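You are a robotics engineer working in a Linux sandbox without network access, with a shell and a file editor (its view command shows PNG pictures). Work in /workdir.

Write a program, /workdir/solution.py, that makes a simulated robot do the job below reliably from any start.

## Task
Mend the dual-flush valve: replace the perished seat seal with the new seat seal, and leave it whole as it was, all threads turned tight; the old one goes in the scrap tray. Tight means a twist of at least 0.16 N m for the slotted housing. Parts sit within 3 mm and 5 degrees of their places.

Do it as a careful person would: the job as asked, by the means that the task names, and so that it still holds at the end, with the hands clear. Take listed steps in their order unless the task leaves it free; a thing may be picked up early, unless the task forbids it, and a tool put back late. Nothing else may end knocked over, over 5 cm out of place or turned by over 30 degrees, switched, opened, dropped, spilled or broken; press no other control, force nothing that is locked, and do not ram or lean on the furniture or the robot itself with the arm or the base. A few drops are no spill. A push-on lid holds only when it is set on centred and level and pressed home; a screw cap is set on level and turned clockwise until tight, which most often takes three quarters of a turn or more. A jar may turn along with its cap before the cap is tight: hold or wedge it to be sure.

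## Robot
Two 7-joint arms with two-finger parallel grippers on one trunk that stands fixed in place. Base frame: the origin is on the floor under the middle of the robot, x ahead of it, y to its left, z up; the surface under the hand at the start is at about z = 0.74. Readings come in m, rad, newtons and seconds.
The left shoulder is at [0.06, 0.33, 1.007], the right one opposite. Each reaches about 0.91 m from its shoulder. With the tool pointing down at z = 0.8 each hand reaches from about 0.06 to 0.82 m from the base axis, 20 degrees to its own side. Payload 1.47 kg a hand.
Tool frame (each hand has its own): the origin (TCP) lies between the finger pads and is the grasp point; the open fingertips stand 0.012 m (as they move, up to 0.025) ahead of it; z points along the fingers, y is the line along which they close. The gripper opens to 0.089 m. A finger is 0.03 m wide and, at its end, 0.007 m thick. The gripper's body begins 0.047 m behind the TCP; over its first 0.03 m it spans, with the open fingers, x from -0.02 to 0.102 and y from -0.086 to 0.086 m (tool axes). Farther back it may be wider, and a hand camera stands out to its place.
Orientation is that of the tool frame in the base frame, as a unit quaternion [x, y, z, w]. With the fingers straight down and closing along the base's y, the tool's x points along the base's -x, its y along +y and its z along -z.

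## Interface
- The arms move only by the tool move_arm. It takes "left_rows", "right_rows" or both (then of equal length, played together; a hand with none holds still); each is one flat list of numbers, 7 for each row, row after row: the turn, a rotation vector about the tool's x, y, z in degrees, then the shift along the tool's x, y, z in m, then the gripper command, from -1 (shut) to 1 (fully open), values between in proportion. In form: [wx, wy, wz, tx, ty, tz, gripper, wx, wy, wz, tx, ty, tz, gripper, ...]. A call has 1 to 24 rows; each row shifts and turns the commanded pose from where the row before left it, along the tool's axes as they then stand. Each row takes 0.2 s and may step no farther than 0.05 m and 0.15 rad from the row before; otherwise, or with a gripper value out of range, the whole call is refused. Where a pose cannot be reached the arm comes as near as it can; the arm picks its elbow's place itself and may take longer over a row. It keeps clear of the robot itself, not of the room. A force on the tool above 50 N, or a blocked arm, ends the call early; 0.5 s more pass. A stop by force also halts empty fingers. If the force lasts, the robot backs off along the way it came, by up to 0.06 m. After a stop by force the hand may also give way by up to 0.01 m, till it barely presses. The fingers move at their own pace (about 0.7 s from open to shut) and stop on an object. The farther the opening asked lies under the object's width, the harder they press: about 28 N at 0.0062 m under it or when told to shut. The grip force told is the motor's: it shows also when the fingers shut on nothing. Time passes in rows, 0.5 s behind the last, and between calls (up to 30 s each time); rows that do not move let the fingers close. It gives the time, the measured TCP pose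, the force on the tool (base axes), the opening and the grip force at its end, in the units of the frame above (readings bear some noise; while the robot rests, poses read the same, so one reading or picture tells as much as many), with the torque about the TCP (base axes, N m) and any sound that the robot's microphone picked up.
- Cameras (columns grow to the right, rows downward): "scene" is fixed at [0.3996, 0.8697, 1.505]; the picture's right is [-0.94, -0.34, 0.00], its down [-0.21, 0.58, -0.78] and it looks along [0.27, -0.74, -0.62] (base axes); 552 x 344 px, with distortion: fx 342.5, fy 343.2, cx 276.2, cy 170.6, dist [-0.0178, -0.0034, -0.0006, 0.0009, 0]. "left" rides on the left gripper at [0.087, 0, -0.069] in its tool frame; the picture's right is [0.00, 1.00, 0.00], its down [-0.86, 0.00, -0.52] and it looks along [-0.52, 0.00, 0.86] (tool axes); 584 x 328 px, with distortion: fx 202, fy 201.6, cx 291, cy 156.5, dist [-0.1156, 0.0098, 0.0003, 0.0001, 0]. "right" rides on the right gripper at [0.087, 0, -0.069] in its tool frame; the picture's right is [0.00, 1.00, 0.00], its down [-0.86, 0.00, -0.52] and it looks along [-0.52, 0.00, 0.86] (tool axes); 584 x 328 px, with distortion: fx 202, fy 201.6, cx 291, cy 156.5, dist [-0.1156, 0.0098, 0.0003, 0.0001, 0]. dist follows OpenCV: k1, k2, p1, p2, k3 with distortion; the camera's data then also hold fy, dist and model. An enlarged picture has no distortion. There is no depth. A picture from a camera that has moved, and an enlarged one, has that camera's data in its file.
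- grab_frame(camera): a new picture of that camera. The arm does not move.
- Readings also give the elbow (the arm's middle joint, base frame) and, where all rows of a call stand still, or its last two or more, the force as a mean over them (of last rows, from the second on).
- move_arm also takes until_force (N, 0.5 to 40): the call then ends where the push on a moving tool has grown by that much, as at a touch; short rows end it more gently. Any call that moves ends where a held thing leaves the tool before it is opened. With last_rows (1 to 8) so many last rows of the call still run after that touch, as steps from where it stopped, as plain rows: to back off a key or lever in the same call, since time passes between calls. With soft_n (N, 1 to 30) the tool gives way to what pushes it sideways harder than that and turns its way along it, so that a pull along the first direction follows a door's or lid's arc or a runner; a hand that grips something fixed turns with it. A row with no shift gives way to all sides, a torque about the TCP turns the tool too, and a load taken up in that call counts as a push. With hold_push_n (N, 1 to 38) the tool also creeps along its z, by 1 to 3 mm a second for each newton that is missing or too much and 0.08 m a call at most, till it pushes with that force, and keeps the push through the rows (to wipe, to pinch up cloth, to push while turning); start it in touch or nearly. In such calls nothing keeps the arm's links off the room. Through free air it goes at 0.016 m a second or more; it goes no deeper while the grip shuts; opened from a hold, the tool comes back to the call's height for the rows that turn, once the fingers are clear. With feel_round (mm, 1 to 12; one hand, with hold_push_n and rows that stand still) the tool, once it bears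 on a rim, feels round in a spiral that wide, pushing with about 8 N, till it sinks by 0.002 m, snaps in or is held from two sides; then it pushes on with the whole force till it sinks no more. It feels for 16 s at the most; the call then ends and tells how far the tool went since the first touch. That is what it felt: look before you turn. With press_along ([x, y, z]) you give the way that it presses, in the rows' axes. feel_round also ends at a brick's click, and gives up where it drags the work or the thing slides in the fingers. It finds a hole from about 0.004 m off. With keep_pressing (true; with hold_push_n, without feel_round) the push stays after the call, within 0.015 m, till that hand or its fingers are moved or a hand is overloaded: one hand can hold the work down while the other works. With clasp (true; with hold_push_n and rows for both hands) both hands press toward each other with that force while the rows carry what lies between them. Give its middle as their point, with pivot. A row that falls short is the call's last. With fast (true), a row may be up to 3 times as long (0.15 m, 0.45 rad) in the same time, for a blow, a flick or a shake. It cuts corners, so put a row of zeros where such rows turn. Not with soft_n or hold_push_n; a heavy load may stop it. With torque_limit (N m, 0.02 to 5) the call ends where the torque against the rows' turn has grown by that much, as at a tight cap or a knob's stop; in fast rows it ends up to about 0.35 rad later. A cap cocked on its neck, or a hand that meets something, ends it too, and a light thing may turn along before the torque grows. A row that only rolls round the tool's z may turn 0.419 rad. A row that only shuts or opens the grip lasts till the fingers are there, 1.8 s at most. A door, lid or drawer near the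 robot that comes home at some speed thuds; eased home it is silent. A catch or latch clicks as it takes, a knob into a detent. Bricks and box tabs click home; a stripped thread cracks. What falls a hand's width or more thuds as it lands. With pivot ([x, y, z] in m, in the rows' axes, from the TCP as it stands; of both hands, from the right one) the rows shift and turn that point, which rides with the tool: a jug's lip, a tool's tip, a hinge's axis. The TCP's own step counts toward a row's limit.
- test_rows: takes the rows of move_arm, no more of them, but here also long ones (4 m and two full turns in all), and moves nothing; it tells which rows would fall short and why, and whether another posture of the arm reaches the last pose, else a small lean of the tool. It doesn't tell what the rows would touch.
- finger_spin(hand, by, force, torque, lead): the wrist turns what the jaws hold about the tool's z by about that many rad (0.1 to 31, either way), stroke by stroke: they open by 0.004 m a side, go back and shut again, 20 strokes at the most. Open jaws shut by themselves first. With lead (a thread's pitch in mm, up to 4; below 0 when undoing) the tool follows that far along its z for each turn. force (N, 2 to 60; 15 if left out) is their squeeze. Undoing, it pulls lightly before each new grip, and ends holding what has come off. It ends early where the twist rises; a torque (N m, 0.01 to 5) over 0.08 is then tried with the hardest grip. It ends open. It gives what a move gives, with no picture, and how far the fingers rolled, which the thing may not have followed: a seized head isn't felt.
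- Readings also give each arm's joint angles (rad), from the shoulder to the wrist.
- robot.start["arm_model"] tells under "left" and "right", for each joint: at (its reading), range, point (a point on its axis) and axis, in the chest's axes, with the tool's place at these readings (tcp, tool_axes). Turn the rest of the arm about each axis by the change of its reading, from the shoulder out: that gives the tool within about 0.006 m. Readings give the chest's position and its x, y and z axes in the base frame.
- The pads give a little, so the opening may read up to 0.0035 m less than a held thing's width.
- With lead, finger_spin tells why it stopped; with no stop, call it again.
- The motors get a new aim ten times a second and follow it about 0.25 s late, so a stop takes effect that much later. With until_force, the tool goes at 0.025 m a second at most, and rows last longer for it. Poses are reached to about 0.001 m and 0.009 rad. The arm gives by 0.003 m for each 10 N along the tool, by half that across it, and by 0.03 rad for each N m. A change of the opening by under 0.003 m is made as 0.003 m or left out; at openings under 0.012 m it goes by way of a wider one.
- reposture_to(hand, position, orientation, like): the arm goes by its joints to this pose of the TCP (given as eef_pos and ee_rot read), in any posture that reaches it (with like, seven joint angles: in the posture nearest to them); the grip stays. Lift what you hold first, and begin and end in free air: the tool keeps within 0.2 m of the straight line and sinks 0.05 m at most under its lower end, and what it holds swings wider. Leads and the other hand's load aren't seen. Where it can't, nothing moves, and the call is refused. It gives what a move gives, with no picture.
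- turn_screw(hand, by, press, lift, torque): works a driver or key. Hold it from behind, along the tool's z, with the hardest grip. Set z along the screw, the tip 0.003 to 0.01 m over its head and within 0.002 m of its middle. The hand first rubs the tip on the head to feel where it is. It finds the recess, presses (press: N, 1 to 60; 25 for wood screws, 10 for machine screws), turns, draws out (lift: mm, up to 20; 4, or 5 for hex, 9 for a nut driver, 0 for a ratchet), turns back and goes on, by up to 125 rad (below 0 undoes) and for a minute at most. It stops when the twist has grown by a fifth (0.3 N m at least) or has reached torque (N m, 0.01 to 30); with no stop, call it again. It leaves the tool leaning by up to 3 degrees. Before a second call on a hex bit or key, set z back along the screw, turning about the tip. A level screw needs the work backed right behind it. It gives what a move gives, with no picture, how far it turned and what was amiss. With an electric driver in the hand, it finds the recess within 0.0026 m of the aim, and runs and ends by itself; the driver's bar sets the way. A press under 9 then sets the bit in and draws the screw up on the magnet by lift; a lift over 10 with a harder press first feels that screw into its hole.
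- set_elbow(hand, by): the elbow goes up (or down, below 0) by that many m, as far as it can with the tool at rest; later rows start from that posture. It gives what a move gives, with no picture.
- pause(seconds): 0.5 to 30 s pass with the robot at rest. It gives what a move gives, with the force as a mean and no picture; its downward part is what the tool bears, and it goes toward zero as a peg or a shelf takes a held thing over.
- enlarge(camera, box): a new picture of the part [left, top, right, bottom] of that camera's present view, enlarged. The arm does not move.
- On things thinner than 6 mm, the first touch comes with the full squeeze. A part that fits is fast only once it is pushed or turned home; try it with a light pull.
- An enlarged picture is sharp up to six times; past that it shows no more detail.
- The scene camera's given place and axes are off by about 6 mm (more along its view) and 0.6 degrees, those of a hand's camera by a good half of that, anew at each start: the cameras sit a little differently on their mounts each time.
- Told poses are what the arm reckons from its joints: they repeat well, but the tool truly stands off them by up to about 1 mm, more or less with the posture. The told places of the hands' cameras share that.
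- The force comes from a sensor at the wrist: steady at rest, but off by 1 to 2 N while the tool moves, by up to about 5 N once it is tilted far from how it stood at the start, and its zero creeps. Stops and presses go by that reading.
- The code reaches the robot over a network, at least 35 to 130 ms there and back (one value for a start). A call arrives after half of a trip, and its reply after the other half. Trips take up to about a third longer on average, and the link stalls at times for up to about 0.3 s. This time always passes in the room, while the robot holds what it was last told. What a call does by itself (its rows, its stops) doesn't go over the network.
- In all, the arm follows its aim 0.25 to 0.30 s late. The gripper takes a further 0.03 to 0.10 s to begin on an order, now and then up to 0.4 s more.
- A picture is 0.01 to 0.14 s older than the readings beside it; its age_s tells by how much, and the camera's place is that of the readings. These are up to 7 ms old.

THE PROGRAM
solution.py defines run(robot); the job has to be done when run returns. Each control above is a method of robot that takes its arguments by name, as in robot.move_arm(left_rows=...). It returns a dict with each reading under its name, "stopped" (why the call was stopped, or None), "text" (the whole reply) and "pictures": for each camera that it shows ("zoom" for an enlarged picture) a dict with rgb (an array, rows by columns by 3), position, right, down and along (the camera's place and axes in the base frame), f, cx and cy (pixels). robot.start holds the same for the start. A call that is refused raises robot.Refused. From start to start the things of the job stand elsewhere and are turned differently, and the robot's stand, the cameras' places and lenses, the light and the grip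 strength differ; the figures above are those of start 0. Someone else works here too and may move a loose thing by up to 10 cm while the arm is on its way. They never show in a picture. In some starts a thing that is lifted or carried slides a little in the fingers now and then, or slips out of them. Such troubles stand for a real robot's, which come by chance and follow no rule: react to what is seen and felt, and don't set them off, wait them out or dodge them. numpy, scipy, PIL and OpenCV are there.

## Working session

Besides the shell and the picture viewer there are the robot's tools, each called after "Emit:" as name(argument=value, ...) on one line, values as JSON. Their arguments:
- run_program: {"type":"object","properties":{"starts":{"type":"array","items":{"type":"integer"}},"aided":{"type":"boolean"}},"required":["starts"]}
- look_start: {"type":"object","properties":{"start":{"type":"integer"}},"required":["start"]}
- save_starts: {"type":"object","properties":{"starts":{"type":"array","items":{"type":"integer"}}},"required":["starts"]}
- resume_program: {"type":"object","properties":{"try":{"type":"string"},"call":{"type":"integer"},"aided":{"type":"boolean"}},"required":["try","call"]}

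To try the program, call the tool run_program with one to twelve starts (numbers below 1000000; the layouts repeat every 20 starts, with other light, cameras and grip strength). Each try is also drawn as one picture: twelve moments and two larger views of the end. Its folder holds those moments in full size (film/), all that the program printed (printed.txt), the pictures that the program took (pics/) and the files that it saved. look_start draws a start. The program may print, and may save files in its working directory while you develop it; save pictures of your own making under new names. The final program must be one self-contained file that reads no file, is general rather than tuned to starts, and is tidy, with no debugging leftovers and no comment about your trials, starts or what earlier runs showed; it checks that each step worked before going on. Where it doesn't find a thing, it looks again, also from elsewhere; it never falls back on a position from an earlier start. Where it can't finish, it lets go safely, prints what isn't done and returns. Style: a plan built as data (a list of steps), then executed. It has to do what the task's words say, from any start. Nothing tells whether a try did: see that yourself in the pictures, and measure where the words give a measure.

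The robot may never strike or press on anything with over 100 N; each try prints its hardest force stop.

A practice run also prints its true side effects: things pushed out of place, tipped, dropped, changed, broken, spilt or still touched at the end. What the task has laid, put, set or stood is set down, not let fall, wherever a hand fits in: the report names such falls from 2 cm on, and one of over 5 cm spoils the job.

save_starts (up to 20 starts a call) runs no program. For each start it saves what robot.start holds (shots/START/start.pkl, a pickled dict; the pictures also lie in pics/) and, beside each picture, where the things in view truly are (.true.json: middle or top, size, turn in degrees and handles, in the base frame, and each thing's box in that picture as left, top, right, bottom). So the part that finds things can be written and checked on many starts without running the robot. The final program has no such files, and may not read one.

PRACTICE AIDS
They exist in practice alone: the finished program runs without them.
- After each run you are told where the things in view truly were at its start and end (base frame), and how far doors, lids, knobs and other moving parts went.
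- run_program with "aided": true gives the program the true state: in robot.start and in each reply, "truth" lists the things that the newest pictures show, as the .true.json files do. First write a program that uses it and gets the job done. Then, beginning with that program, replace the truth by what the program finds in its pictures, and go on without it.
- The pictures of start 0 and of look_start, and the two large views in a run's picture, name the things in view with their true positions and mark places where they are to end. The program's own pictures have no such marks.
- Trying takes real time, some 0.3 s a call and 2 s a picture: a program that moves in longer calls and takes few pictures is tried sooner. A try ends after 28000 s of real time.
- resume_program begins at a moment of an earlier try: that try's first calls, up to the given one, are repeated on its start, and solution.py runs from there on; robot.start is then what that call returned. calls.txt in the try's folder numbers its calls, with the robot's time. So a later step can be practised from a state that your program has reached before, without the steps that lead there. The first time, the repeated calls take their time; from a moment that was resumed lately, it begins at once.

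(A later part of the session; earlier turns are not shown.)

```bash
cd /workdir; sed -n 421,830p dev/p2.py
```

```text
    def lookouts(self, around):
        """Views down on one point after the other, until the whole bench has been seen."""
        points = lattice((0.26, 0.74, 0.24), (-0.6, 0.6, 0.3), (self.table, self.table, 1))
        points = points[np.argsort(apart(points, around))]
        for arm in sorted(self.arms, key=lambda arm: arm is not self.arm)[:1 if self.held else 2]:
            for point in points[np.abs(apart(points, arm.shoulder) - 0.6) < 0.26]:
                self.use(arm)
                if self.hover(point):
                    yield arm.look()

    # -------- keeping clear

    def floor(self, points):
        """The height of what things rest on at these places."""
        if not self.plate:
            return self.table
        on_plate, on_board = self.plate.beside(points) < 0, apart(points, self.board.base) < 0.045
        return self.table + np.maximum(PLATE * on_plate, BOARD * on_board)

    def was_bare(self, points):
        """Whether one of the first views showed the bare table at these places."""
        spots = [(view, view.project(at_height(points, self.table))) for view in self.first_views]
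        return np.any([view.shows(uv) & (sample(view.tint("table"), uv) > 0.5) for view, uv in spots], 0)

    def blocks(self, but=None):
        tube = Fix(self.tube)
        blocks = [self.plate, Block(tube, 0.057, self.table + 0.073),
                  Block(tube, 0.03 if HOUSING in self.on_tube else 0.012, self.tube[2]),
                  Block(self.tray, 0.004, self.table + 0.036, 0.063, hollow=True),
                  Block(self.board, 0.083, self.table + BOARD), Block(self.board, 0.02, self.table + PEDESTAL)]
        for part, fix in self.lying.items():
            if part is not but:
                middle, length = part.shape.middle(fix), part.shape.height * math.sin(math.radians(fix.tilt))
                top = middle[2] + part.shape.sole(-fix.axis)
                blocks.append(Block(Fix(middle), math.hypot(part.shape.radius, length / 2), top))
        return blocks

    def choose(self, part, positions, axes, costs, floor):
        """Go above the best of these poses round a part, by room, reach and their own costs; gives its number."""
        blocks = [block for block in self.blocks(part) if block.top > floor + 0.003]
        room = clearance(self.arm.balls(part.opening, positions, axes), blocks)
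        cramp = np.where(room < -0.012, np.inf, 10 * np.maximum(0.002 - room, 0) - np.minimum(room, 0.02))
        loaded = self.above(positions) + (0.0 if self.held else max(part.pinch, 0.0)) * UP
        costs = costs + cramp + self.arm.effort(loaded, axes)
        for _ in range(16):
            repeats = sum(np.sum(axes * spent, (1, 2)) > 2.94 for spent in self.spent)
            best = int(np.argmin(costs + 0.02 * repeats))
            if costs[best] == np.inf:
                break
            self.spent.append(axes[best])
            if self.arrive(positions[best], axes[best]):
                return best
            costs[best] = np.inf
        self.balked = self.arm
        raise Mishap(f"the hand can't get at the place of the {part.name}")

    def free_spots(self, part):
        """Bare places on the table, and their costs: least for those near the valve that are in the way of nothing."""
        arm, blocks = self.arm, self.blocks(part)
        spots = at_height(self.tube, self.table) + lattice((-0.32, -0.08, 0.02), (-0.46, 0.46, 0.02), (0, 0, 1))
        spots = spots[np.abs(apart(spots, arm.shoulder) - 0.6) < 0.14]
        spots = spots[self.was_bare(spots[:, None] + lattice(*[(-0.06, 0.06, 0.02)] * 2, (0, 0, 1))).mean(-1) > 0.9]
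        if not len(spots):
            raise Mishap("no bare place on the table is to be seen")

        def hand_at(part, bases, back=0.0):
            axes = arm.facing(bases, LEAN)
            grasp = pinch_place(part, Fix(np.zeros(3)), tool_axes(0, LEAN), -1.0) - [back, 0, 0]
            return arm.balls(part.opening, bases + axes @ (grasp @ tool_axes(0, LEAN)), axes)

        seat = self.tube + OLD_SEAL.seat * UP
        visits = np.concatenate([hand_at(other, fix.base) for other, fix in self.lying.items() if other is not part]
                                + [hand_at(OLD_SEAL, self.tray.base)]
                                + [hand_at(OLD_SEAL, seat, back) for back in (0.0, 0.06)])
        beside = apart(spots[:, None], visits[:, :3]) - part.shape.radius
        rooms = np.array([clearance(hand_at(part, spots), blocks),
                          np.min(np.maximum(beside, visits[:, 2] - self.table - part.shape.height) - visits[:, 3], -1),
                          np.min([block.beside(spots) for block in blocks], 0) - part.shape.radius - 0.035])
        wanted = 0.08 if part is HOUSING else 0.04
        cramp = 4 * np.maximum(wanted - rooms, 0) + 40 * np.maximum(0.015 - rooms, 0)
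        return spots, apart(spots, self.tube) + cramp.sum(0)

    # -------- finding things

    def bench_grid(self, z, around=None, radius=0.14, step=0.003):
        if around is None:
            return lattice((0.15, 0.95, 0.004), (-0.85, 0.85, 0.004), (z, z, 1))
        return at_height(around, z) + lattice((-radius, radius, step), (-radius, radius, step), (0, 0, 1))

    def footings(self, part, *region):
        """Places in a region of the bench on which a part may rest."""
        grid = self.bench_grid(self.table, *region)
        grid = at_height(grid, self.floor(grid))
        if self.tube is not None:
            grid = grid[apart(grid, self.tube) > 0.04]
        return np.concatenate([grid, at_height(grid, self.table + PEDESTAL)]) if part is NEW_SEAL else grid

    def spot_valve(self, view):
        """The tube's top, from a blue cap with a yellow collar under it; None if the view has none."""
        tops = self.bench_grid(self.table + TUBE_HEIGHT)
        collars = tops + (COLLAR.seat + 0.01) * UP + COLLAR.shape.radius * unit((view.eye - tops) * [1, 1, 0])
        yellow = cv2.dilate(view.tint(COLLAR.colour), np.ones((5, 5)))
        tops = tops[sample(yellow, view.project(collars)) > 0.5]
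        found = len(tops) and match(view, CAP.shape, CAP.colour, tops + CAP.seat * UP, slack=0.004)
        return found.base - CAP.seat * UP if found and found.quality > 0.55 else None

    def spot_plate(self, view):
        """The stand's plate, turned so that the bare table shows beyond its edges and not within them."""
        place, bare = at_height(self.tube, self.table + PLATE), view.tint("table")
        edge = lattice((1, 1, 1), (-0.9, 0.9, 0.1), (0, 0, 1))
        edges = np.concatenate(edge @ turned(np.arange(0, 360, 90)))

        def contrast(axes):
            outer, inner = (sample(bare, view.project(place + half * edges @ axes.T)) for half in (0.093, 0.075))
            return np.mean(outer - inner)

        return Block(Fix(place, max(turned(np.arange(0, 90, 2)), key=contrast)), 0.002, place[2], 0.08)

    def spot_tray(self, view, around=None):
        """Where the scrap tray stands; None if the view doesn't show it whole."""
        found = match(view, TRAY, "red", self.bench_grid(self.table, around, 0.16, 0.006), slack=0.02)
        points = self.bench_grid(self.table + TRAY.height / 2, found.base, 0.13, 0.002)
        red = (sample(view.tint("red"), view.project(points)) > 0.5).astype(np.uint8).reshape(131, 131)
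        count, labels = cv2.connectedComponents(cv2.morphologyEx(red, cv2.MORPH_CLOSE, np.ones((3, 3))))
        if found.quality < 0.6 or count < 2:
            return None
        tray = points[labels.ravel() == 1 + np.bincount(labels.ravel())[1:].argmax(), :2]
        middle, sides, yaw = cv2.minAreaRect((tray * 1000).astype(np.float32))
        return Fix(np.append(np.divide(middle, 1000), self.table), turned(yaw)) if 105 < min(sides) < 175 else None

    def spot_part(self, view, part, around=None, ruled_out=()):
        """Where a part lies on the bench, roughly; None if the view doesn't show it."""
        footings = self.footings(part, around)
        if self.tube is not None:       # the clutter round the work has patches of every colour
            on_fittings = apart(footings[:, None], [self.tube, self.tray.base, self.board.base]).min(-1) < 0.12
            footings = footings[self.was_bare(footings) | on_fittings]
        for place in ruled_out:
            footings = footings[apart(footings, place) > 0.025]
        for other, fix in self.lying.items():
            if other is not part:
                footings = footings[apart(footings, other.shape.middle(fix)) > other.shape.radius]
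        if not len(footings):
            return None
        found = guesses(view, part, footings, part.ends, 0.003)
        if found[0].quality < 0.85:
            found += guesses(view, part, footings, part.tilted([90], 20), 0.003)
        return best_of(found, 0.5)

    def examine(self, part, rough):
        """Make out from above how a part lies, its quality telling for edges and colour both; None if it doesn't."""
        arm, middle, size = self.arm, part.shape.middle(rough), max(part.shape.radius, part.shape.height / 2)
        ahead, aside, _ = (middle - arm.position) @ level_axes(arm.axes)
        if not -0.1 < ahead < 0.3 or abs(aside) > 0.15:
            self.hover(middle)
        view, footings = arm.look(middle, 0.02 + 1.3 * size), self.footings(part, middle, 0.01 + 0.3 * size, 0.002)
        found = make_out(view, part, footings, self.lying[part])
        if not found:
            return None
        likeness = found.quality * guess_at(view, part, part.shape.footing(found)[None], found.axes, 0.002).quality
        slant = unit(view.eye - middle) @ found.axis
        if part.one_way and abs(slant) < 0.3:       # seen side on, its ends look alike
            self.hover(middle + math.copysign(0.2, slant * arm.axes[:, 1] @ found.axis) * arm.axes[:, 1])
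            view = arm.look(middle, 0.02 + 1.3 * size)
            either = best_pose(view, part.bored, [found, part.flipped(found)], [], self.lying[part])
            found = either if either.quality > 0.6 else found
        return Fix(found.base, found.axes, likeness)

    def sightings(self, part, last):
        """Whatever looks like a part, first round its last place and then all over the bench."""
        ruled_out = []
        for number, view in enumerate(self.views_from([self.overlook(last, 0.14)], last)):
            for _ in range(3):
                rough = self.spot_part(view, part, None if number else last, ruled_out)
                if not rough:
                    break
                ruled_out.append(part.shape.middle(rough))
                found = self.examine(part, rough)
                if found:
                    yield found

    def first_seen(self, spot, views, what):
        for view in views:
            found = spot(view)
            if found is not None:
                return found
        raise Mishap(f"the {what} is nowhere to be seen")

    def views_from(self, first_views, around):
        yield from first_views
        yield from self.lookouts(around)

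    def find_tray(self):
        views = self.views_from([self.overlook(self.tray.base)], self.tray.base)
        self.tray = self.first_seen(self.spot_tray, views, "scrap tray")

    def find_lying(self, part, goal):
        """Search until something is surely the part, or else take the likeliest thing on the bench for it."""
        last, best, best_trust = part.shape.footing(self.lying[part]), None, 0.4
        self.use_best_for(last, goal)
        self.arm.opening = FULL_GAP
        for found in self.sightings(part, last):
            middle = part.shape.middle(found)
            misses = sum(apart(middle, place) < 0.04 for place in self.misses)
            trust = found.quality + 0.3 * (apart(middle, last) < 0.12) + 0.25 * self.was_bare(middle) - 0.2 * misses
            if trust > best_trust:
                best, best_trust = found, trust
            if trust > 0.82:
                break
        if not best:
            self.misses = []
            raise Mishap(f"the {part.name} is nowhere to be seen")
        self.lying[part] = best

    def measure(self, part, rough):
        """Where exactly a part lies that is close before the hand; None if it isn't there."""
        middle = part.shape.middle(rough)
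        view = self.arm.look(middle, 0.028 + 0.6 * part.shape.height)
        ends = part.ends if part is DISC or not rough.on_end else [np.eye(3)]
        footings = self.footings(part, middle, 0.016, 0.002)
        poses = guesses(view, part, footings, [rough.axes @ end for end in ends], 0.002)
        shape = part.shape if rough.on_end else part.bored
        found = best_pose(view, shape, [] if part.leans(rough) else poses, poses, rough)
        return found if found.quality > 0.5 else make_out(view, part, footings, rough)

    def measure_on_tube(self, part):
        """Where a part sits on the tube, seen from the hand's place before it; None if it isn't there."""
        seat, frame, span = self.tube + part.seat * UP, level_axes(self.arm.axes), part.shape.height + 0.008
        view = self.arm.look(seat + span / 2 * UP, 0.03 + span / 2)
        grid = seat + lattice((0, 0, 1), (-0.002, 0.002, 0.001), (-0.003, 0.008, 0.001)) @ frame.T
        guess = match(view, part.shape, None if part.grey else part.colour, grid, frame, 0.0015)
        centred = Fix(at_height(seat, guess.base[2]), frame)
        found = best_fit(view, part.shape, guess, [0.001, 0.0015, 0.003], [3, 3, 0], centred)
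        return found if guess.quality > 0.4 and found.quality > 0.5 else None

    def gauge(self):
        """Measure how the held part has slid and tipped in the fingers; gives the picture if that could be seen."""
        arm, part, expected = self.arm, self.held, self.held_fix()
        view = arm.look(expected.base + (part.shape.height / 2 - 0.008) * UP, 0.028 + 0.45 * part.shape.height)
        shape = Squashed(part.shape, min(arm.gap / part.width, 1.0)) if part.rubber else part.shape
        play = ([0.001, 0.0004, 0.006], [4, 5, 0]) if part.rubber else ([0.0018, 0.0004, 0.006], [0.5, 5, 0])
        pivot, best = arm.position + 0.015 * arm.axes[:, 2], Fix(expected.base)
        for tip in (0, -8, 8, -16, 16):
            turn = spin(math.radians(tip) * arm.axes[:, 1])
            prior = Fix(pivot + turn @ (expected.base - pivot), turn @ expected.axes)
            grid = prior.base + lattice((0, 0, 1), (0, 0, 1), (-0.016, 0.010, 0.0005))
            guess = match(view, shape, None if part.grey else part.colour, grid, prior.axes, 0.0012)
            found = best_fit(view, shape, guess, *play, prior)
            if guess.quality > 0.25 and found.quality > best.quality + (0.1 if tip else 0.0):
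                best = found
            if best.quality > 0.7:
                break
        if not self.holding():
            raise Mishap(f"the {part.name} has left the fingers")
        if best.quality < 0.35:
            return None
        self.hold = Fix(arm.axes.T @ (best.base - arm.position), arm.axes.T @ best.axes, best.quality)
        return view

    # -------- taking and leaving parts

    def holding(self):
        return self.arm.pressing and (self.held.rubber or abs(self.arm.gap - self.held_width) < 0.0025)

    def held_fix(self):
        return Fix(self.arm.position + self.arm.axes @ self.hold.base, self.arm.axes @ self.hold.axes)

    def close_on(self, part, fix):
        """Shut the fingers on a part, which centres it and lines it up between them."""
        arm, was_on_tube = self.arm, self.on_tube.pop(part, None) is not None
        axis, middle = fix.axis @ arm.axes, (part.shape.middle(fix) - arm.position) @ arm.axes * [1, 0, 1]
        kept, side = ([0, 1, 0], [1, 0, 0]) if abs(axis[1]) > 0.7 else ([1, 0, 1], [0, 1, 0])
        axis = unit(axis * kept)
        self.hold = Fix(middle - part.shape.height / 2 * axis, np.column_stack([np.cross(side, axis), side, axis]))
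        arm.set_opening(part.grip)
        self.held, self.held_width = part, arm.gap
        widths = [part.width] if was_on_tube else [part.width, 2 * part.shape.radius, part.shape.height]
        yields = part.rubber and not was_on_tube
        if not (arm.pressing and (yields or any(abs(arm.gap - width) < 0.003 for width in widths))):
            self.lying[part] = Fix(at_height(fix.base, self.table))
            self.misses.append(fix.base)
            self.let_go()
            raise Mishap(f"the fingers missed the {part.name}")
        self.lying.pop(part, None)
        self.spent, self.misses, self.balked = [], [], None

    def let_go(self, opening=None):
        self.arm.set_opening(opening or self.held.opening)
        self.held = None

    def stand_before_valve(self, part, level):
        """Bring the open hand to a little before where it would pinch a part on the tube; gives that place."""
        arm = self.arm
        axes = arm.facing(self.tube, LEAN)
        position = pinch_place(part, Fix(self.tube + level * UP), axes)
        before = position - 0.06 * level_axes(axes)[:, 0]
        arm.opening = part.opening
        if apart(arm.position, before) > 0.01 or np.trace(axes.T @ arm.axes) < 2.99:
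            self.travel(before, axes)
        self.descend(before)
        return position

    def pull_off(self, part):
        """Pinch a part on the tube and lift it over the tube's top."""
        arm, level = self.arm, self.on_tube[part]
        arm.creep(self.stand_before_valve(part, level))
        self.close_on(part, Fix(self.tube + level * UP))
        if arm.feel(0.014 * UP, 25 if part is CAP else 14, 0.004):
            self.let_go()
            self.on_tube[part] = level
            arm.shift(-0.06 * arm.ahead, 0.015)
            if part is HOUSING:
                self.screwed = 120
                self.unscrew()
            raise Mishap(f"the {part.name} doesn't come off")
        if part.rubber:     # it goes soft as it leaves the tube, and would drop back if that took long
            arm.shift(0.249 * UP, SWIFT)
        else:
            arm.shift((self.tube[2] + 0.018 - self.held_fix().base[2]) * UP, 0.012)
        self.gauge()
        if self.held_fix().base[2] < self.tube[2] + 0.008:
            arm.shift(0.012 * UP, 0.012)

    def grasps(self, part, fix):
        """Ways to pinch a lying part: the cost, the tool's axes, and the part's pose with its future top up."""
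        poses, found = [fix], []
        if not (part.one_way or fix.on_end):
            poses.append(part.flipped(fix))
        along = math.degrees(math.atan2(fix.axis[1], fix.axis[0])) + np.arange(0, 360, 15)
        for lean in LEANS:
            for axes in self.arm.facing(fix.base, lean, SWINGS) if fix.on_end else tool_axes(along, lean):
                askew = abs(axes[:, 1] @ fix.axis)
                if askew < 0.3 or askew > 0.99 and part.shape.height < 0.06 and not part.rubber:
                    for pose in poses:
                        cost = 0.03 * askew + 0.0008 * landing(part, axes.T @ pose.axis)[1]
                        found.append((cost + (0.0 if lean == LEAN and pose.tilt < 16 else 0.05), axes, pose))
        return found

    def pinch_floor(self, part, fix):
        """How low the fingertips may go beside a lying part. They stay over whatever props a rubber one up."""
        if part.rubber and 2 < fix.tilt < 178:
            return max(part.shape.middle(fix)[2] - 0.006, self.table)
        footing = part.shape.footing(fix)
        return min(footing[2], max(self.floor(footing), self.table + 0.005))

    def pick_up(self, part):
        """Pinch a part that lies on the bench and lift it; True if it is held upright in the usual way."""
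        arm, footing = self.arm, part.shape.footing(self.lying[part])
        floor = self.pinch_floor(part, self.lying[part])
        costs, all_axes, poses = zip(*self.grasps(part, self.lying[part]))
        positions = np.array([pinch_place(part, pose, axes, floor) for pose, axes in zip(poses, all_axes)])
        arm.opening = part.opening
        best = self.choose(part, positions, np.array(all_axes), np.array(costs), footing[2])
        axes, pose = all_axes[best], poses[best]
        away = standoff(part, pose, axes)
        self.descend(positions[best] + away)
        found = self.measure(part, pose)
        if not found:
            self.misses.append(footing)
            self.lying[part] = Fix(footing)
            raise Mishap(f"the {part.name} isn't where it seemed to be")
        if abs(found.axis @ pose.axis) < 0.7:
            self.lying[part] = found
            raise Mishap(f"the {part.name} doesn't lie as it seemed to")
        position = pinch_place(part, found, axes, self.pinch_floor(part, found))
        arm.creep(position + min(away[2], arm.position[2] - position[2]) * UP)
        arm.creep(position + 0.005 * UP, 4)
        if arm.feel(position - arm.position, 3, SLOW):
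            arm.shift(0.001 * UP)
        self.close_on(part, found)
        arm.shift((0.049 if part.rubber else 0.03) * UP, SWIFT if part.rubber else 0.006)
        if part.rubber and arm.gap > 0.7 * part.grip + 0.3 * part.width:    # alone, it would squash farther
            arm.feel(position - arm.position, 4)
            self.lying[part] = found
            self.let_go()
            raise Mishap(f"the fingers have caught more than the {part.name}")
        usual = found.tilt < 16 and np.allclose(axes[2], tool_axes(0, LEAN)[2])
        if usual:
            self.gauge()
        return usual

    def take(self, part, goal):
        """End with a part held in the usual way by an arm that reaches the goal, righting it or handing it on first."""
        for _ in range(6):
            if self.held:
                usual = False
            elif part in self.on_tube:
                self.use_best_for(self.tube, goal)
                self.pull_off(part)
                usual = True
            else:
                self.find_lying(part, goal)
                self.use_best_for(self.lying[part].base, goal)
                usual = self.pick_up(part)
            if usual and self.arm.strain(goal) < REACH:
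                return
            self.set_down()
        raise Mishap(f"the {part.name} won't stand upright")

    def lay(self, places, costs, lean, opening):
        """Bring the held part down on the best of these places until it rests, let go and draw back."""
        arm, part, level = self.arm, self.held, tool_axes(0, lean)
        footing = part.shape.footing(Fix(level @ self.hold.base, level @ self.hold.axes))
        footing[2] = min(footing[2], lowest_corner(level, arm.gap))
        swings = np.tile(SWINGS, len(places))
        places, costs = np.repeat(places, len(SWINGS), 0), np.repeat(costs, len(SWINGS))
        all_axes = arm.facing(places, lean, swings)
        positions = places - all_axes @ (footing @ level)
        # A part laid on its side is best taken again if its top doesn't point away from the arm.
        costs = costs + 0.05 * np.maximum(np.sum((all_axes @ self.hold.axis) * arm.towards(places), -1) - 0.2, 0)
```

```bash
cd /workdir; sed -n 831,1250p dev/p2.py
```

```text
        position = positions[self.choose(part, positions, all_axes, costs, places[0, 2])]
        self.descend(position + 0.018 * UP)
        for _ in range(3):
            arm.feel((position[2] - 0.008 - arm.position[2]) * UP, 2.5, SLOW)
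            if arm.position[2] < position[2] + 0.005:
                break
        self.lying[part], self.spent = self.held_fix(), []
        self.let_go(opening)
        arm.creep(arm.position + standoff(part, self.lying[part], arm.axes))

    def set_down(self):
        """Put the held part on a free spot of the table, upright if the hand can turn it that far."""
        spots, costs = self.free_spots(self.held)
        self.lay(spots, 0.1 * costs, landing(self.held, self.hold.axis)[0], self.held.opening)

    def slip_on(self):
        """Lower the held part over the tube to its seat and leave it there."""
        arm, part = self.arm, self.held
        axes = arm.facing(self.tube, LEAN)
        over = self.tube + 0.014 * UP - axes @ self.hold.base
        self.travel(over, axes)
        arm.creep(over)
        view, tube = self.gauge(), Fix(self.tube, level_axes(axes))
        if view is None or self.held_fix().tilt > (14 if part.rubber else 4):
            raise Mishap(f"the {part.name} doesn't sit right in the fingers")
        if part is not HOUSING:
            grid = self.tube + lattice((0, 0, 1), (-0.01, 0.01, 0.001), (-0.003, 0.003, 0.001)) @ tube.axes.T
            seen = fit(view, TUBE, match(view, TUBE, None, grid, tube.axes, 0.001), [0.001, 0.004, 0.002], prior=tube)
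            tube = seen if seen.quality > 0.7 else tube
        if apart(tube.base, self.tube) > 0.004:
            raise Mishap("the valve has shifted")
        if part.shape.height > 0.03:    # a tall part has to be plumb
            arm.move((arm.position, spin(np.cross(self.held_fix().axis, UP)) @ arm.axes))
        unloaded = arm.read("contact_force")
        self.find_mouth(tube.base)
        self.slide_down(tube.base[2] + part.seat, unloaded)
        if part is CAP:
            self.snap_on()
        else:
            arm.feel((tube.base[2] + part.seat - 0.005 - self.held_fix().base[2]) * UP, 10 if part.rubber else 5, 0.002)
        self.on_tube[part] = part.seat
        self.let_go()
        arm.shift(0.003 * UP)
        arm.shift(-0.06 * arm.ahead, 0.015)

    def find_mouth(self, top):
        """Ease the held part's bore over the tube's top, trying nearer and farther, which the camera judges worst."""
        arm, part = self.arm, self.held
        over = top + (0.003 - (part.shape.height - 0.004 if part is HOUSING else 0.0)) * UP
        for ahead in (0.0, 0.002, -0.002, 0.004, -0.004):
            for _ in range(2):
                arm.creep(arm.position + over + ahead * arm.ahead - self.held_fix().base, pace=SLOW)
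            arm.feel(-0.008 * UP, 5, 0.001)
            if self.held_fix().base[2] < over[2] - 0.0055:
                return
        raise Mishap(f"the {part.name} doesn't go over the tube")

    def slide_down(self, seat, unloaded):
        """Lower the held part to this height, giving way to whatever pushes it sideways."""
        arm, part, stalls = self.arm, self.held, 0
        snug = seat + (0.009 if part is CAP or part.rubber else 0.003)
        while arm.feel((snug - self.held_fix().base[2]) * UP, 5, 0.003) and self.held_fix().base[2] > snug:
            push = (arm.read("contact_force") - unloaded) * [1, 1, 0]
            stalls += 1
            if stalls > (1 if part.rubber else 10):
                raise Mishap(f"the {part.name} catches on its way down")
            arm.shift(0.0007 * push / max(np.linalg.norm(push), 0.5) + 0.0005 * UP)
            if stalls % 3 == 0:
                self.gauge()

    def snap_on(self):
        """Press the held cap home: it must be heard to snap, or else withstand a light pull."""
        arm = self.arm
        for force in (18, 25):
            arm.feel(-0.04 * UP, force, 0.002)
            if "snap" in arm.reading.get("heard", "") or arm.feel(0.008 * UP, 3, 0.001):
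                return
        raise Mishap(f"the {CAP.name} doesn't snap on")

    # -------- the thread

    def straddle(self):
        """Put the open fingers round the housing from above; gives the height at which the palm meets the tube."""
        self.use(self.main)
        arm = self.arm
        axes = arm.facing(self.tube, 0)
        ahead, entry = level_axes(axes)[:, 0], self.tube - 0.037 * UP
        arm.opening, self.wound = 0.079, 0.0
        if apart(arm.position, entry - 0.07 * ahead) > 0.03 or arm.twisted:
            self.travel(entry - 0.07 * ahead, arm.facing(self.tube, 30))
        arm.move((entry - 0.07 * ahead + 0.013 * UP, arm.facing(self.tube, 20)), (entry - 0.05 * ahead, axes))
        arm.creep(entry, 8)
        arm.opening = 0.072
        for _ in range(3):
            touched = arm.feel((self.tube[2] - 0.053 - arm.position[2]) * UP, 2.5, 0.002)
            if abs(arm.position[2] - (self.tube[2] - 0.046)) < 0.0035 and touched:
                return arm.position[2]
        raise Mishap("the palm doesn't find the tube's top")

    def wind(self, goal, pace=20, lead=0.0, **limit):
        """Roll the wrist to this angle (degrees, clockwise from above); True if the limit ended it."""
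        before, turn = self.arm.axes, goal - self.wound
        try:
            return self.arm.roll(turn, pace, lead, **limit)
        finally:
            rolled = math.degrees(math.atan2(self.arm.axes[:, 0] @ before[:, 1], self.arm.axes[:, 0] @ before[:, 0]))
            self.wound += turn / 2 + (rolled - turn / 2 + 180) % 360 - 180

    def turn_housing(self, goal, pace=20, **limit):
        """Wind the gripped housing along its thread; True if the limit ended it."""
        before = self.wound
        try:
            return self.wind(goal, pace, THREAD_PITCH, **limit)
        finally:
            self.screwed += self.wound - before

    def grip_housing(self, angle, height):
        arm = self.arm
        arm.shift((height - arm.position[2]) * UP)
        self.wind(angle)
        arm.shift(at_height(self.tube, height) - arm.position)
        arm.set_opening(0.0)
        if abs(arm.gap - HOUSING.width) > 0.003:
            raise Mishap("the fingers missed the housing")

    def unstraddle(self):
        arm = self.arm
        arm.set_opening(0.079)
        arm.shift((self.tube[2] - 0.037 - arm.position[2]) * UP)
        self.wind(0.0)
        back = arm.position - 0.07 * arm.ahead
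        arm.move((back, arm.axes), (back - 0.01 * arm.ahead + 0.02 * UP, arm.facing(self.tube, LEAN)), pace=0.015)

    def stroke_ends(self):
        """The wrist angles between which it turns the housing: anticlockwise end first."""
        return (-STROKE, 0.0) if self.main.outward > 0 else (0.0, STROKE)

    def tightening_stroke(self, height):
        """Turn the housing clockwise as far as one grip goes; True if it came tight."""
        arm, (low, high) = self.arm, self.stroke_ends()
        unloaded = arm.read("ft_torque")[2]
        self.grip_housing(low, height)
        if self.turn_housing(high, 12, torque_limit=0.1):
            for _ in range(16):
                if abs(arm.read("ft_torque")[2] - unloaded) > TIGHT:
                    return True
                self.wind(self.wound + 2.5)
        arm.set_opening(0.072)
        return False

    # -------- the plan's actions

    def survey(self):
        for arm in self.arms:
            self.rest(arm)
        middle = np.array([0.6, 0.0, self.table])
        tube = self.first_seen(self.spot_valve, self.views_from(self.first_views, middle), "valve")
        self.main = min(self.arms, key=lambda arm: apart(arm.shoulder, tube))
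        self.use(self.main)
        bench = self.overlook(at_height(tube, self.table) - [0.17, 0, 0])
        views = self.first_views = [bench, *self.first_views]
        self.tray = self.first_seen(self.spot_tray, self.views_from(views, tube), "scrap tray")
        seal = best_of([self.spot_part(view, NEW_SEAL) for view in views], 0.65) or self.first_seen(
            lambda view: best_of([self.spot_part(view, NEW_SEAL)], 0.65), self.lookouts(tube), NEW_SEAL.name)
        self.lying[NEW_SEAL] = self.board = Fix(NEW_SEAL.shape.footing(seal))
        self.use(self.main)
        axes = self.arm.facing(tube, LEAN)
        frame = level_axes(axes)
        for back, up, doubt in ((0.09, 0.075, 0.024), (0.045, 0.015, 0.006)):
            position = pinch_place(CAP, Fix(tube + CAP.seat * UP), axes) + frame @ [-back, 0, up]
            if up > 0.05:
                self.travel(position, axes)
            self.arm.move((position, axes), pace=0.02)
            view = self.arm.look(tube - 0.02 * UP, 0.04 + doubt)
            grid = tube + CAP.seat * UP + lattice(*[(-doubt, doubt, doubt / 8)] * 3) @ frame.T
            cap = match(view, CAP.shape, CAP.colour, grid, frame, 0.0015 + doubt / 24)
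            found = best_fit(view, VALVE_HEAD, Fix(cap.base - CAP.seat * UP, frame), [0.02] * 3)
            if cap.quality < 0.6 or found.quality < 0.7:
                raise Mishap("the valve's head isn't where it seemed to be")
            tube = found.base
        self.tube, self.table = tube, tube[2] - TUBE_HEIGHT
        self.plate = self.spot_plate(bench)

    def follow_valve(self):
        """Look down on the tube's mouth, and take note if the stand has shifted."""
        self.use(self.main)
        self.arm.opening = FULL_GAP
        position = self.above(self.tube - 0.02 * self.arm.towards(self.tube))
        if CAP not in self.on_tube and self.arrive(position, self.arm.facing(self.tube, 15)):
            view, grid = self.arm.look(self.tube, 0.045), self.bench_grid(self.tube[2], self.tube, 0.03, 0.001)
            found = fit(view, TUBE_MOUTH, match(view, TUBE_MOUTH, None, grid, slack=0.001), [0.003, 0.003, 0])
            if found.quality > 0.7 and apart(found.base, self.tube) > 0.0025:
                self.plate.place.base += found.base - self.tube
                self.tube = found.base

    def park(self, part):
        """Take a part off the valve and stand it on the table."""
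        self.take(part, self.tube)
        self.set_down()
        found = self.measure(part, Fix(self.lying[part].base))
        if not (found and found.on_end):
            raise Mishap(f"the {part.name} doesn't stand where it was set down")
        self.lying[part] = found

    def unscrew(self):
        palm = self.straddle()
        low, high = self.stroke_ends()
        while self.screwed > 12:
            self.grip_housing(high, palm + 0.002)
            self.turn_housing(high - min(self.screwed, 25), 4)
            self.turn_housing(max(low, self.wound - self.screwed))
            self.arm.set_opening(0.072)
        self.screwed = 0.0
        self.unstraddle()

    def scrap(self, part):
        """Lay a part in the scrap tray."""
        if part in self.lying and self.lies_in_tray(part):
            return
        self.take(part, self.tray.base + [0.03, 0, 0])      # the hand stands steeper there, which costs reach
        self.find_tray()
        place = self.tray.base + 0.004 * UP - 0.012 * self.arm.towards(self.tray.base)
        self.lay(place[None], np.zeros(1), 32, part.width + 0.008)
        if not self.lies_in_tray(part):
            raise Mishap(f"the {part.name} isn't seen in the scrap tray")

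    def lies_in_tray(self, part):
        self.use_best_for(self.tray.base)
        self.arm.opening = FULL_GAP
        self.find_tray()
        floor = self.tray.base + 0.004 * UP + lattice(*[(-0.054, 0.054, 0.003)] * 2, (0, 0, 1)) @ self.tray.axes.T
        found = guesses(self.arm.look(self.tray.base, 0.1), part, floor, part.ends + part.tilted([90], 30), 0.003)[0]
        if found.quality > 0.5:
            self.lying[part] = found
        return found.quality > 0.5

    def refit(self, part):
        """Put a part on the valve and see that it sits in its place."""
        self.take(part, self.tube)
        self.slip_on()
        if part is not HOUSING:
            self.check_seated(part)

    def check_seated(self, part):
        found = self.measure_on_tube(part)
        if not found:
            raise Mishap(f"the {part.name} isn't seen on the valve")
        level = found.base[2] - self.tube[2]
        rise, tilt = (0.0016, 4.2) if part.rubber else (0.0025, 5.0)
        if level > part.seat + rise or found.tilt > tilt:
            self.on_tube[part] = max(level, part.seat)
            raise Mishap(f"the {part.name} isn't down on its seat")

    def tighten(self):
        """Screw the housing on until the wrist feels it tight, and see that this took the whole thread."""
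        palm = self.straddle()
        tight = any(self.tightening_stroke(palm + 0.004) for _ in range(6))
        self.unstraddle()
        if not tight:
            raise Mishap("the housing doesn't come tight")
        if self.screwed < THREAD_TURN - 180:
            self.screwed += 90
            self.unscrew()
            raise Mishap("the housing binds before it is down")

    def stand_clear(self):
        """Take the hands clear, first lowering anything still held until it rests."""
        if self.held:
            self.arm.feel((self.table - self.arm.position[2]) * UP, 4)
            self.let_go()
        self.rise()
        self.rest(self.arm)

    # -------- after a mishap

    def give_up_hold(self):
        """Open the fingers, noting where their part is to be looked for: on the tube first, if it was near that."""
        part, base = self.held, self.held_fix().base
        if apart(base, self.tube) < 0.07 and base[2] > self.tube[2] + part.seat - 0.01:
            self.on_tube[part] = part.seat
        else:
            self.lying[part] = Fix(at_height(base, self.table))
        self.let_go()

    def regain(self):
        """End with the hand empty and up in the clear, having set down what it still held."""
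        arm = self.arm
        arm.wait(1.5)
        if self.held and not self.holding():
            self.give_up_hold()
        if self.tube is not None and not self.held and apart(arm.position, self.tube) < 0.02 and arm.axes[2, 2] < -0.99:
            self.unstraddle()
        elif arm.position[2] < self.safe_height() - 0.03 and arm.feel(0.02 * UP, 15) and self.held:
            if apart(self.held_fix().base, self.tube) < 0.01:
                self.give_up_hold()
        if not arm.reaches((self.above(arm.position) + 0.02 * UP, arm.axes)):
            arm.move((self.above(arm.position - 0.05 * arm.towards(arm.position)), arm.facing(arm.position, LEAN)))
        self.rise()
        if self.held:
            if abs(landing(self.held, self.hold.axis)[0] - LEAN) < 20 and self.held_fix().tilt < 20:
                self.gauge()
            self.set_down()
            self.rise()
        if self.tube is not None:
            self.follow_valve()


# ---------------------------------------------------------------- the plan

TRIES = 8
PLAN = [
    ("find the valve, the new seal and the scrap tray", Job.survey),
    ("take off the top cap", Job.park, CAP),
    ("take off the stop collar", Job.park, COLLAR),
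    ("unscrew the housing", Job.unscrew),
    ("take off the housing", Job.park, HOUSING),
    ("take off the ballast ring", Job.park, RING),
    ("take off the float", Job.park, FLOAT),
    ("take off the lift disc", Job.park, DISC),
    ("lay the perished seal in the scrap tray", Job.scrap, OLD_SEAL),
    ("see that the valve stands where it stood", Job.follow_valve),
    ("fit the new seal", Job.refit, NEW_SEAL),
    ("fit the lift disc", Job.refit, DISC),
    ("fit the float", Job.refit, FLOAT),
    ("fit the ballast ring", Job.refit, RING),
    ("fit the housing", Job.refit, HOUSING),
    ("screw the housing tight", Job.tighten),
    ("fit the stop collar", Job.refit, COLLAR),
    ("press on the top cap", Job.refit, CAP),
    ("take the hands clear", Job.stand_clear),
]


def attempt(job, title, action, *parts):
    """Carry out a step, trying again after a mishap; True if it was done."""
    for _ in range(TRIES):
        try:
            action(job, *parts)
            return True
        except (Mishap, job.robot.Refused) as mishap:
            print(f"Trouble while trying to {title}: {mishap}")
        for _ in range(TRIES):
            try:
                job.regain()
                break
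            except (Mishap, job.robot.Refused) as mishap:
                print(f"Trouble while getting clear: {mishap}")
    return False


def run(robot):
    job = Job(robot)
    for number, step in enumerate(PLAN):
        if not attempt(job, *step):
            attempt(job, *PLAN[-1])
            print("Not done: " + "; ".join(title for title, *_ in PLAN[number:-1]))
            return
    print("The valve is mended.")
```

```bash
cd /workdir; sh dev/mk.sh final; cp dev/p1.py dev/p1_v7.py; cp dev/p2.py dev/p2_v7.py; cat dev/wrap.py dev/x7.py dev/lm.py dev/ep.py dev/mkr.py dev/fixt.py; ls runs | tail -12
```

```text
ok


# ---- development wrapper
import pickle, traceback, time as _time
_LOG=[]; _CALLS=[]; _T={}; _S=dict(t=0,job=None,step='')
def _mm(v): return np.round(np.asarray(v)*1e3,1).tolist()
class _Spy:
    def __init__(s,r): s.r=r; s.start=r.start; s.Refused=r.Refused; s.note(r.start)
    def note(s,rep):
        _S['seen']={t['name'] for t in rep.get('truth',[])}
        for t in rep.get('truth',[]): _T[t['name']]=t
    def __getattr__(s,n):
        f=getattr(s.r,n)
        def g(**k):
            rep=f(**k)
            if rep.get('pictures'): s.note(rep)
            if 't' in rep: _S['t']=rep['t']
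            ex=[l for l in rep['text'].split('\n') if not l.startswith(('t:','left_','right_','chest','left joints','right joints','stopped in')) and 'stops so far' not in l] if n in('move_arm','reposture_to') else []
            if n=='reposture_to' or (n=='test_rows' and 'every row is in reach' not in rep['text']): ex=[n,rep['text'][:150] if n=='test_rows' else '']
            if rep.get('stopped') and 'as was asked' not in rep['stopped']: ex.append(rep['stopped'][:200])
            if ex: print(f"   ! t={_S['t']}",ex)
            _CALLS.append((n,_S['step'],{a:b for a,b in k.items() if 'rows' not in a},{a:b for a,b in rep.items() if a not in('pictures','truth')}))
            for c,p in (rep.get('pictures') or {}).items():
                j=_S['job']; a=j.arm
                _LOG.append(dict(step=_S['step'],t=_S['t'],pic=p,truth={t['name']:t for t in rep.get('truth',[])},pose=(a.position,a.axes),mount=a.mount,gap=a.gap,call=len(_CALLS),tag=traceback.extract_stack()[-3].name))
            return rep
        return g
def _true(part):
    t=_T.get(part.name)
    if t is None or 'centre' not in t: return None,None
    return np.array(t['centre'])-part.shape.height/2*UP,t
def _rep(tag,job,part,fix):
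    B,t=_true(part); F=level_axes(job.arm.axes)
    if fix is None: print(f"  {tag} {part.name[:9]} t={_S['t']} NONE true={t and (t['centre'],t['tilt'])} seen={part.name in _S['seen']}"); return
    if _LOG: _LOG[-1].setdefault('fix',[]).append((part.name,fix.base,fix.axes,fix.quality))
    print(f"  {tag} {part.name[:9]} t={_S['t']} q={fix.quality:.2f} tilt={fix.tilt:.1f}"+(f" err={_mm(F.T@(part.shape.middle(fix)-t['centre']))} T={t['tilt']} yaw={t['yaw']}"+('' if fix.on_end else f" ax={math.degrees(math.atan2(fix.axis[1],fix.axis[0])):.0f}") if B is not None else f" at={_mm(fix.base)}"))
def _hook(name,after):
    f=getattr(Job,name)
    def g(job,*a,**k):
        r=f(job,*a,**k); after(job,r,*a); return r
    setattr(Job,name,g)
_hook('measure',lambda j,r,p,*a:_rep('near',j,p,r))
_hook('measure_on_tube',lambda j,r,p,*a:(_rep('seat',j,p,r),r and print('     level',_mm(r.base[2]-j.tube[2]-p.seat))))
_hook('examine',lambda j,r,p,*a:_rep('exam',j,p,r))
_hook('spot_part',lambda j,r,v,p,*a,**k:_rep('spot',j,p,r))
def _g(j,r):
    a=j.arm; F=level_axes(a.axes); h=j.held_fix(); h.quality=j.hold.quality; _rep('hand',j,j.held,r and h)
    print('     slide',_mm(F.T@(a.position-pinch_place(j.held,h,a.axes))*-1),'gap',a.gap,'gf',a.read('gripper_force'))
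_hook('gauge',_g)
_hook('spot_tray',lambda j,r,*a:print('  tray',r is not None and 'scrap' in _T and (_mm((r.base-_T['scrap']['top'])[:2]),round((math.degrees(math.atan2(r.axes[1,0],r.axes[0,0]))-_T['scrap']['yaw']+45)%90-45))))
_hook('spot_plate',lambda j,r,*a:print('  plate',round(math.degrees(math.atan2(r.place.axes[1,0],r.place.axes[0,0])))))
_hook('lies_in_tray',lambda j,r,p:_rep('intray',j,p,j.lying[p] if r else None))
def _ch(j,r,part,P,A,costs,floor):
    a=j.arm; ax=A[r]; out=a.towards(P[r]); side=ax[:,1]
    room=clearance(a.balls(part.opening,P[r],ax),[b for b in j.blocks(part) if b.top>floor+0.003])
    print('  choose',a.side,'lay' if j.held else 'pick','at',np.round(P[r][:2]-j.tube[:2],2),'d',round(float(apart(P[r],a.shoulder)),2),'lean',round(math.degrees(math.atan2(-ax[2,0],-ax[2,2]))),'swing',round(a.outward*math.degrees(math.atan2(-side@out,np.cross(out,side)[2]))),'room',_mm(room),'cost',round(float(costs[r]),3),'spent',len(j.spent))
_hook('choose',_ch)
_hook('close_on',lambda j,r,*a:(not j.held_fix().tilt<16) and print('  closed gap',j.arm.gap,j.arm.read('joint angles').round(2).tolist()))
_hook('slide_down',lambda j,r,seat,*a:print('  down',_mm(j.held_fix().base[2]-seat),j.arm.read('contact_force'),'stops',sum(1 for c in _CALLS[-25:] if c[1]==_S['step'] and c[3].get('stopped'))))
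_hook('straddle',lambda j,r:print('  palm',_mm(r-j.tube[2]),j.arm.read('joint angles').round(2).tolist()))
_hook('find_mouth',lambda j,r,*a:print('  entry stops',sum(1 for c in _CALLS[-15:] if c[1]==_S['step'] and c[2].get('until_force')==5 and c[3].get('stopped')),j.arm.side,j.arm is j.main))
_fit=fit
def fit(view,shape,guess,*a,**k):
    r=_fit(view,shape,guess,*a,**k)
    if (shape is TUBE or shape is TUBE_MOUTH) and 'repair stand' in _T:
        j=_S['job']; F=level_axes(j.arm.axes); print('  mouth' if shape is TUBE_MOUTH else '  tubeseen',f'g={guess.quality:.2f} q={r.quality:.2f}','shift',_mm(F.T@(r.base-j.tube)),'err',_mm(F.T@(r.base-[*_T['repair stand']['centre'][:2],0.979])))
    return r
_un=Job.unstraddle
def _u(j): print('  unstraddle wound',round(j.wound,1),'T',j.arm.read('ft_torque'),'grips',sum(1 for c in _CALLS if c[1]==_S['step'] and 'torque_limit' in c[2])); _un(j)
Job.unstraddle=_u
_rg=Job.regain
def _r(j):
    part=j.held; a=j.arm
    if part:
        at=j.held_fix().base; j.robot.grab_frame(camera='scene'); j.robot.pause(seconds=2); j.robot.grab_frame(camera='scene'); t=_T.get(part.name)
        print('  LOSS',part.name,'t',_S['t'],'hand at',np.round(at-at_height(j.tube,j.table),3),'now',t and (np.round(np.array(t['centre'])-at_height(j.tube,j.table),3),t['tilt']),part.name in _S['seen'])
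    _rg(j)
Job.regain=_r
_STATES=[]; _PARTS={p.name:p for p in (CAP,COLLAR,HOUSING,RING,FLOAT,DISC,OLD_SEAL,NEW_SEAL)}
def _enc(v,job):
    if isinstance(v,Part): return ('@part',v.name)
    if isinstance(v,Arm): return ('@arm',v.side)
    if isinstance(v,Block): return ('@block',_enc(v.place,job),v.radius,v.top,v.half,v.hollow)
    if isinstance(v,Fix): return ('@fix',v.base,v.axes,v.quality)
    if isinstance(v,View): return ('@view',v.picture,v.eye,v.axes)
    if isinstance(v,dict): return ('@dict',[(_enc(a,job),_enc(b,job)) for a,b in v.items()])
    if isinstance(v,(set,list)): return ('@'+type(v).__name__,[_enc(a,job) for a in v])
    return v
def _dec(v,arms):
    if not(isinstance(v,tuple) and v and isinstance(v[0],str) and v[0][0]=='@'): return v
    k=v[0][1:]
    if k=='part': return _PARTS[v[1]]
    if k=='arm': return arms[v[1]]
    if k=='block': return Block(_dec(v[1],arms),*v[2:])
    if k=='fix': return Fix(*v[1:])
    if k=='view': return View(*v[1:])
    if k=='dict': return {_dec(a,arms):_dec(b,arms) for a,b in v[1]}
    return dict(set=set,list=list)[k](_dec(a,arms) for a in v[1])
def _save(job,title):
    _STATES.append(dict(title=title,call=len(_CALLS),job={k:_enc(v,job) for k,v in job.__dict__.items() if k!='robot'},arms={a.side:{k:v for k,v in a.__dict__.items() if k not in('robot','reading')} for a in job.arms}))
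if '_RESUME' in globals():
    import base64,zlib
    _R=pickle.loads(zlib.decompress(base64.b64decode(_RESUME))); PLAN=PLAN[[s[0] for s in PLAN].index(_R['title']):]
    def _init(job,robot):
        arms={}
        for s,d in _R['arms'].items(): a=arms[s]=Arm.__new__(Arm); a.__dict__.update(d,robot=robot,reading=_R['reading'])
        job.__dict__.update(globals().get('_EXTRA',{})); job.__dict__.update({k:_dec(v,arms) for k,v in _R['job'].items()},robot=robot)
    Job.__init__=_init
_attempt=attempt
def attempt(job,title,action,*parts):
    _save(job,title); _STATES[-1]['reading']={k:v for k,v in job.arm.reading.items() if k not in('pictures','truth')}
    _S['job']=job; _S['step']=title; print(f"# {title} t={_S['t']} call={len(_CALLS)}")
    r=_attempt(job,title,action,*parts)
    if action.__name__=='survey' and r and 'top cap' in _T: print('  tube err',_mm(level_axes(job.arm.axes).T@(job.tube-[*_T['top cap']['centre'][:2],0.979])),job.arm.side)
    return r
_run=run
def run(robot):
    import io,contextlib
    spy=_Spy(robot); buf=io.StringIO()
    try:
        with contextlib.redirect_stdout(buf):
            try: _run(spy)
            except Exception: print(traceback.format_exc())
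    finally:
        open('dev.txt','w').write(buf.getvalue()); pickle.dump(_LOG,open('log.pkl','wb')); pickle.dump(_CALLS,open('calls.pkl','wb')); pickle.dump(_STATES,open('states.pkl','wb'))
        L=buf.getvalue().split('\n'); print('\n'.join([l[:170] for l in L if l.startswith(('Trouble','Not done','The valve')) or 'Error' in l][-8:]))

# ---- deliberate drops
_RNG=np.random.default_rng(); _DONE=set(); _P=globals().get('_P',1.0)
_arr=Job.arrive
def _drop(job,position,axes):
    arm=job.arm
    if job.held and _S['step'] not in _DONE:
        _DONE.add(_S['step'])
        if _RNG.random()<_P:
            job.rise(); goal=job.above(position); f=_RNG.uniform(0.3,0.7)
            rows=arm.rows([(goal,axes)],FAST); n=max(1,int(f*len(rows)))
            if arm.reaches((goal,axes)):
                arm.play(rows[:n]); mode=_RNG.integers(3)
                if mode==2 and job.held is not HOUSING and _RNG.random()<0.6:
                    ax=arm.axes@spin([0,math.radians(_RNG.uniform(30,80)),0])
                    if ax[2,0]<arm.axes[2,0]: ax=arm.axes@(arm.axes.T@ax).T
                    if arm.reaches((arm.position+0.05*UP,ax)): arm.move((arm.position+0.05*UP,ax))
                    rows=[[0]*6]*(n+3)
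                arm.opening=job.held.opening
                try: arm.play(rows[n:n+3] if mode else [[0]*6]*3)
                except Mishap: pass
                print('  DROP mode',mode)
                raise Mishap('dropped on purpose')
    return _arr(job,position,axes)
Job.arrive=_drop
import sys; sys.path.insert(0,'/workdir/dev')
from off import *
L=load(sys.argv[1]); t0,t1=float(sys.argv[2]),float(sys.argv[3]); tags=sys.argv[4].split(',') if len(sys.argv)>4 and sys.argv[4] else None
BY={p.name:p for p in PARTS.values()}
ims=[]
for e in L:
    if not t0<=e['t']<=t1 or (tags and e['tag'] not in tags): continue
    p,R=e['pose']; eye,ax=e['mount']; v=View(e['pic'],p+R@eye,R@ax)
    items=[(BY[n].shape,Fix(b,a)) for n,b,a,q in e.get('fix',[])]
    im=draw(v,items,1,0.8,f"{e['t']} {e['tag']} "+' '.join(f"{f[3]:.2f}" for f in e.get('fix',[])))
    ims.append(cv2.resize(im,(584,328),interpolation=cv2.INTER_AREA))
print(len(ims)); sheet(ims[:15],3 if len(ims)>4 else 2,'/workdir/m.png')
"""one line per drop episode"""
import sys,glob,re
for r in sorted(glob.glob(f'/workdir/runs/{sys.argv[1]}*')):
    T=open(r+'/dev.txt').read().split('\n# ')
    for i,b in enumerate(T):
        L=b.split('\n'); loss=[l for l in L if 'LOSS' in l]
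        tr=[l.split(': ',1)[1] for l in L if l.startswith('Trouble') and 'on purpose' not in l]
        if not loss and not tr: continue
        t0=float(re.search(r't=([\d.]+)',L[0])[1]); t1=float(re.search(r't=([\d.]+)',T[i+1])[1]) if i+1<len(T) else 0
        m=re.search(r'now \(array\(\[(.*?)\]\), (\d+)',loss[0]) if loss else None
        short=lambda s:'miss' if 'missed' in s else 'notthere' if "isn't where" in s else 'unseen' if 'nowhere' in s else 'reach' if 'reach' in s else 'way' if "hand's way" in s else 'left' if 'left the' in s else s[-28:]
        print(r.split('_start')[1],L[0].split(' t=')[0][:26].ljust(26),int(t0),int(t1-t0),(re.sub(' +','',m[1]),int(m[2])) if m else '','FAIL' if 'Not done' in T[min(i+1,len(T)-1)] and i+2==len(T) else '',[short(s) for s in tr])
import pickle,base64,zlib,sys
S=pickle.load(open(f'/workdir/runs/{sys.argv[1]}/states.pkl','rb')); s=[x for x in S if sys.argv[2] in x['title']][0]
for a in s['arms'].values(): a['frame']=dict(a['frame'],rgb=a['frame']['rgb']*0)
R=lambda f:open('/workdir/dev/'+f).read()
open('/workdir/solution.py','w').write(R('p1.py')+R('p2.py')+'\n_RESUME=%r\n'%base64.b64encode(zlib.compress(pickle.dumps(s)))+R('wrap.py')+(R(sys.argv[3]) if len(sys.argv)>3 else ''))
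print(s['title'],'call',s['call'])
"""did any fitting (not a valve part) end away from where it was first seen?"""
import sys,glob,pickle,numpy as np
P={'top cap','stop collar','slotted housing','ballast ring','half-flush float','lift disc','perished seat seal','new seat seal'}
for pre in sys.argv[1:]:
  n=0
  for f in sorted(glob.glob(f'/workdir/runs/{pre}*/log.pkl')):
    L=pickle.load(open(f,'rb')); first={}; last={}
    for e in L:
        for k,t in e['truth'].items():
            if k not in P: first.setdefault(k,t); last[k]=t
    n+=bool(first)
    for k in first:
        a,b=(np.array(x.get('centre',x.get('top'))) for x in (first[k],last[k]))
        dy=(last[k].get('yaw',0)-first[k].get('yaw',0)+90)%180-90
        if np.linalg.norm(a-b)>0.008 or abs(dy)>8: print(f.split('/')[3],k,np.round((b-a)*1e3),dy,last[k].get('tilt'))
  print(pre,n,'runs with truth', sorted(first) if n else '')
050_start113
051_start112
052_start119
052_start120
052_start121
052_start122
052_start123
052_start124
052_start125
052_start126
052_start128
052_start129
```

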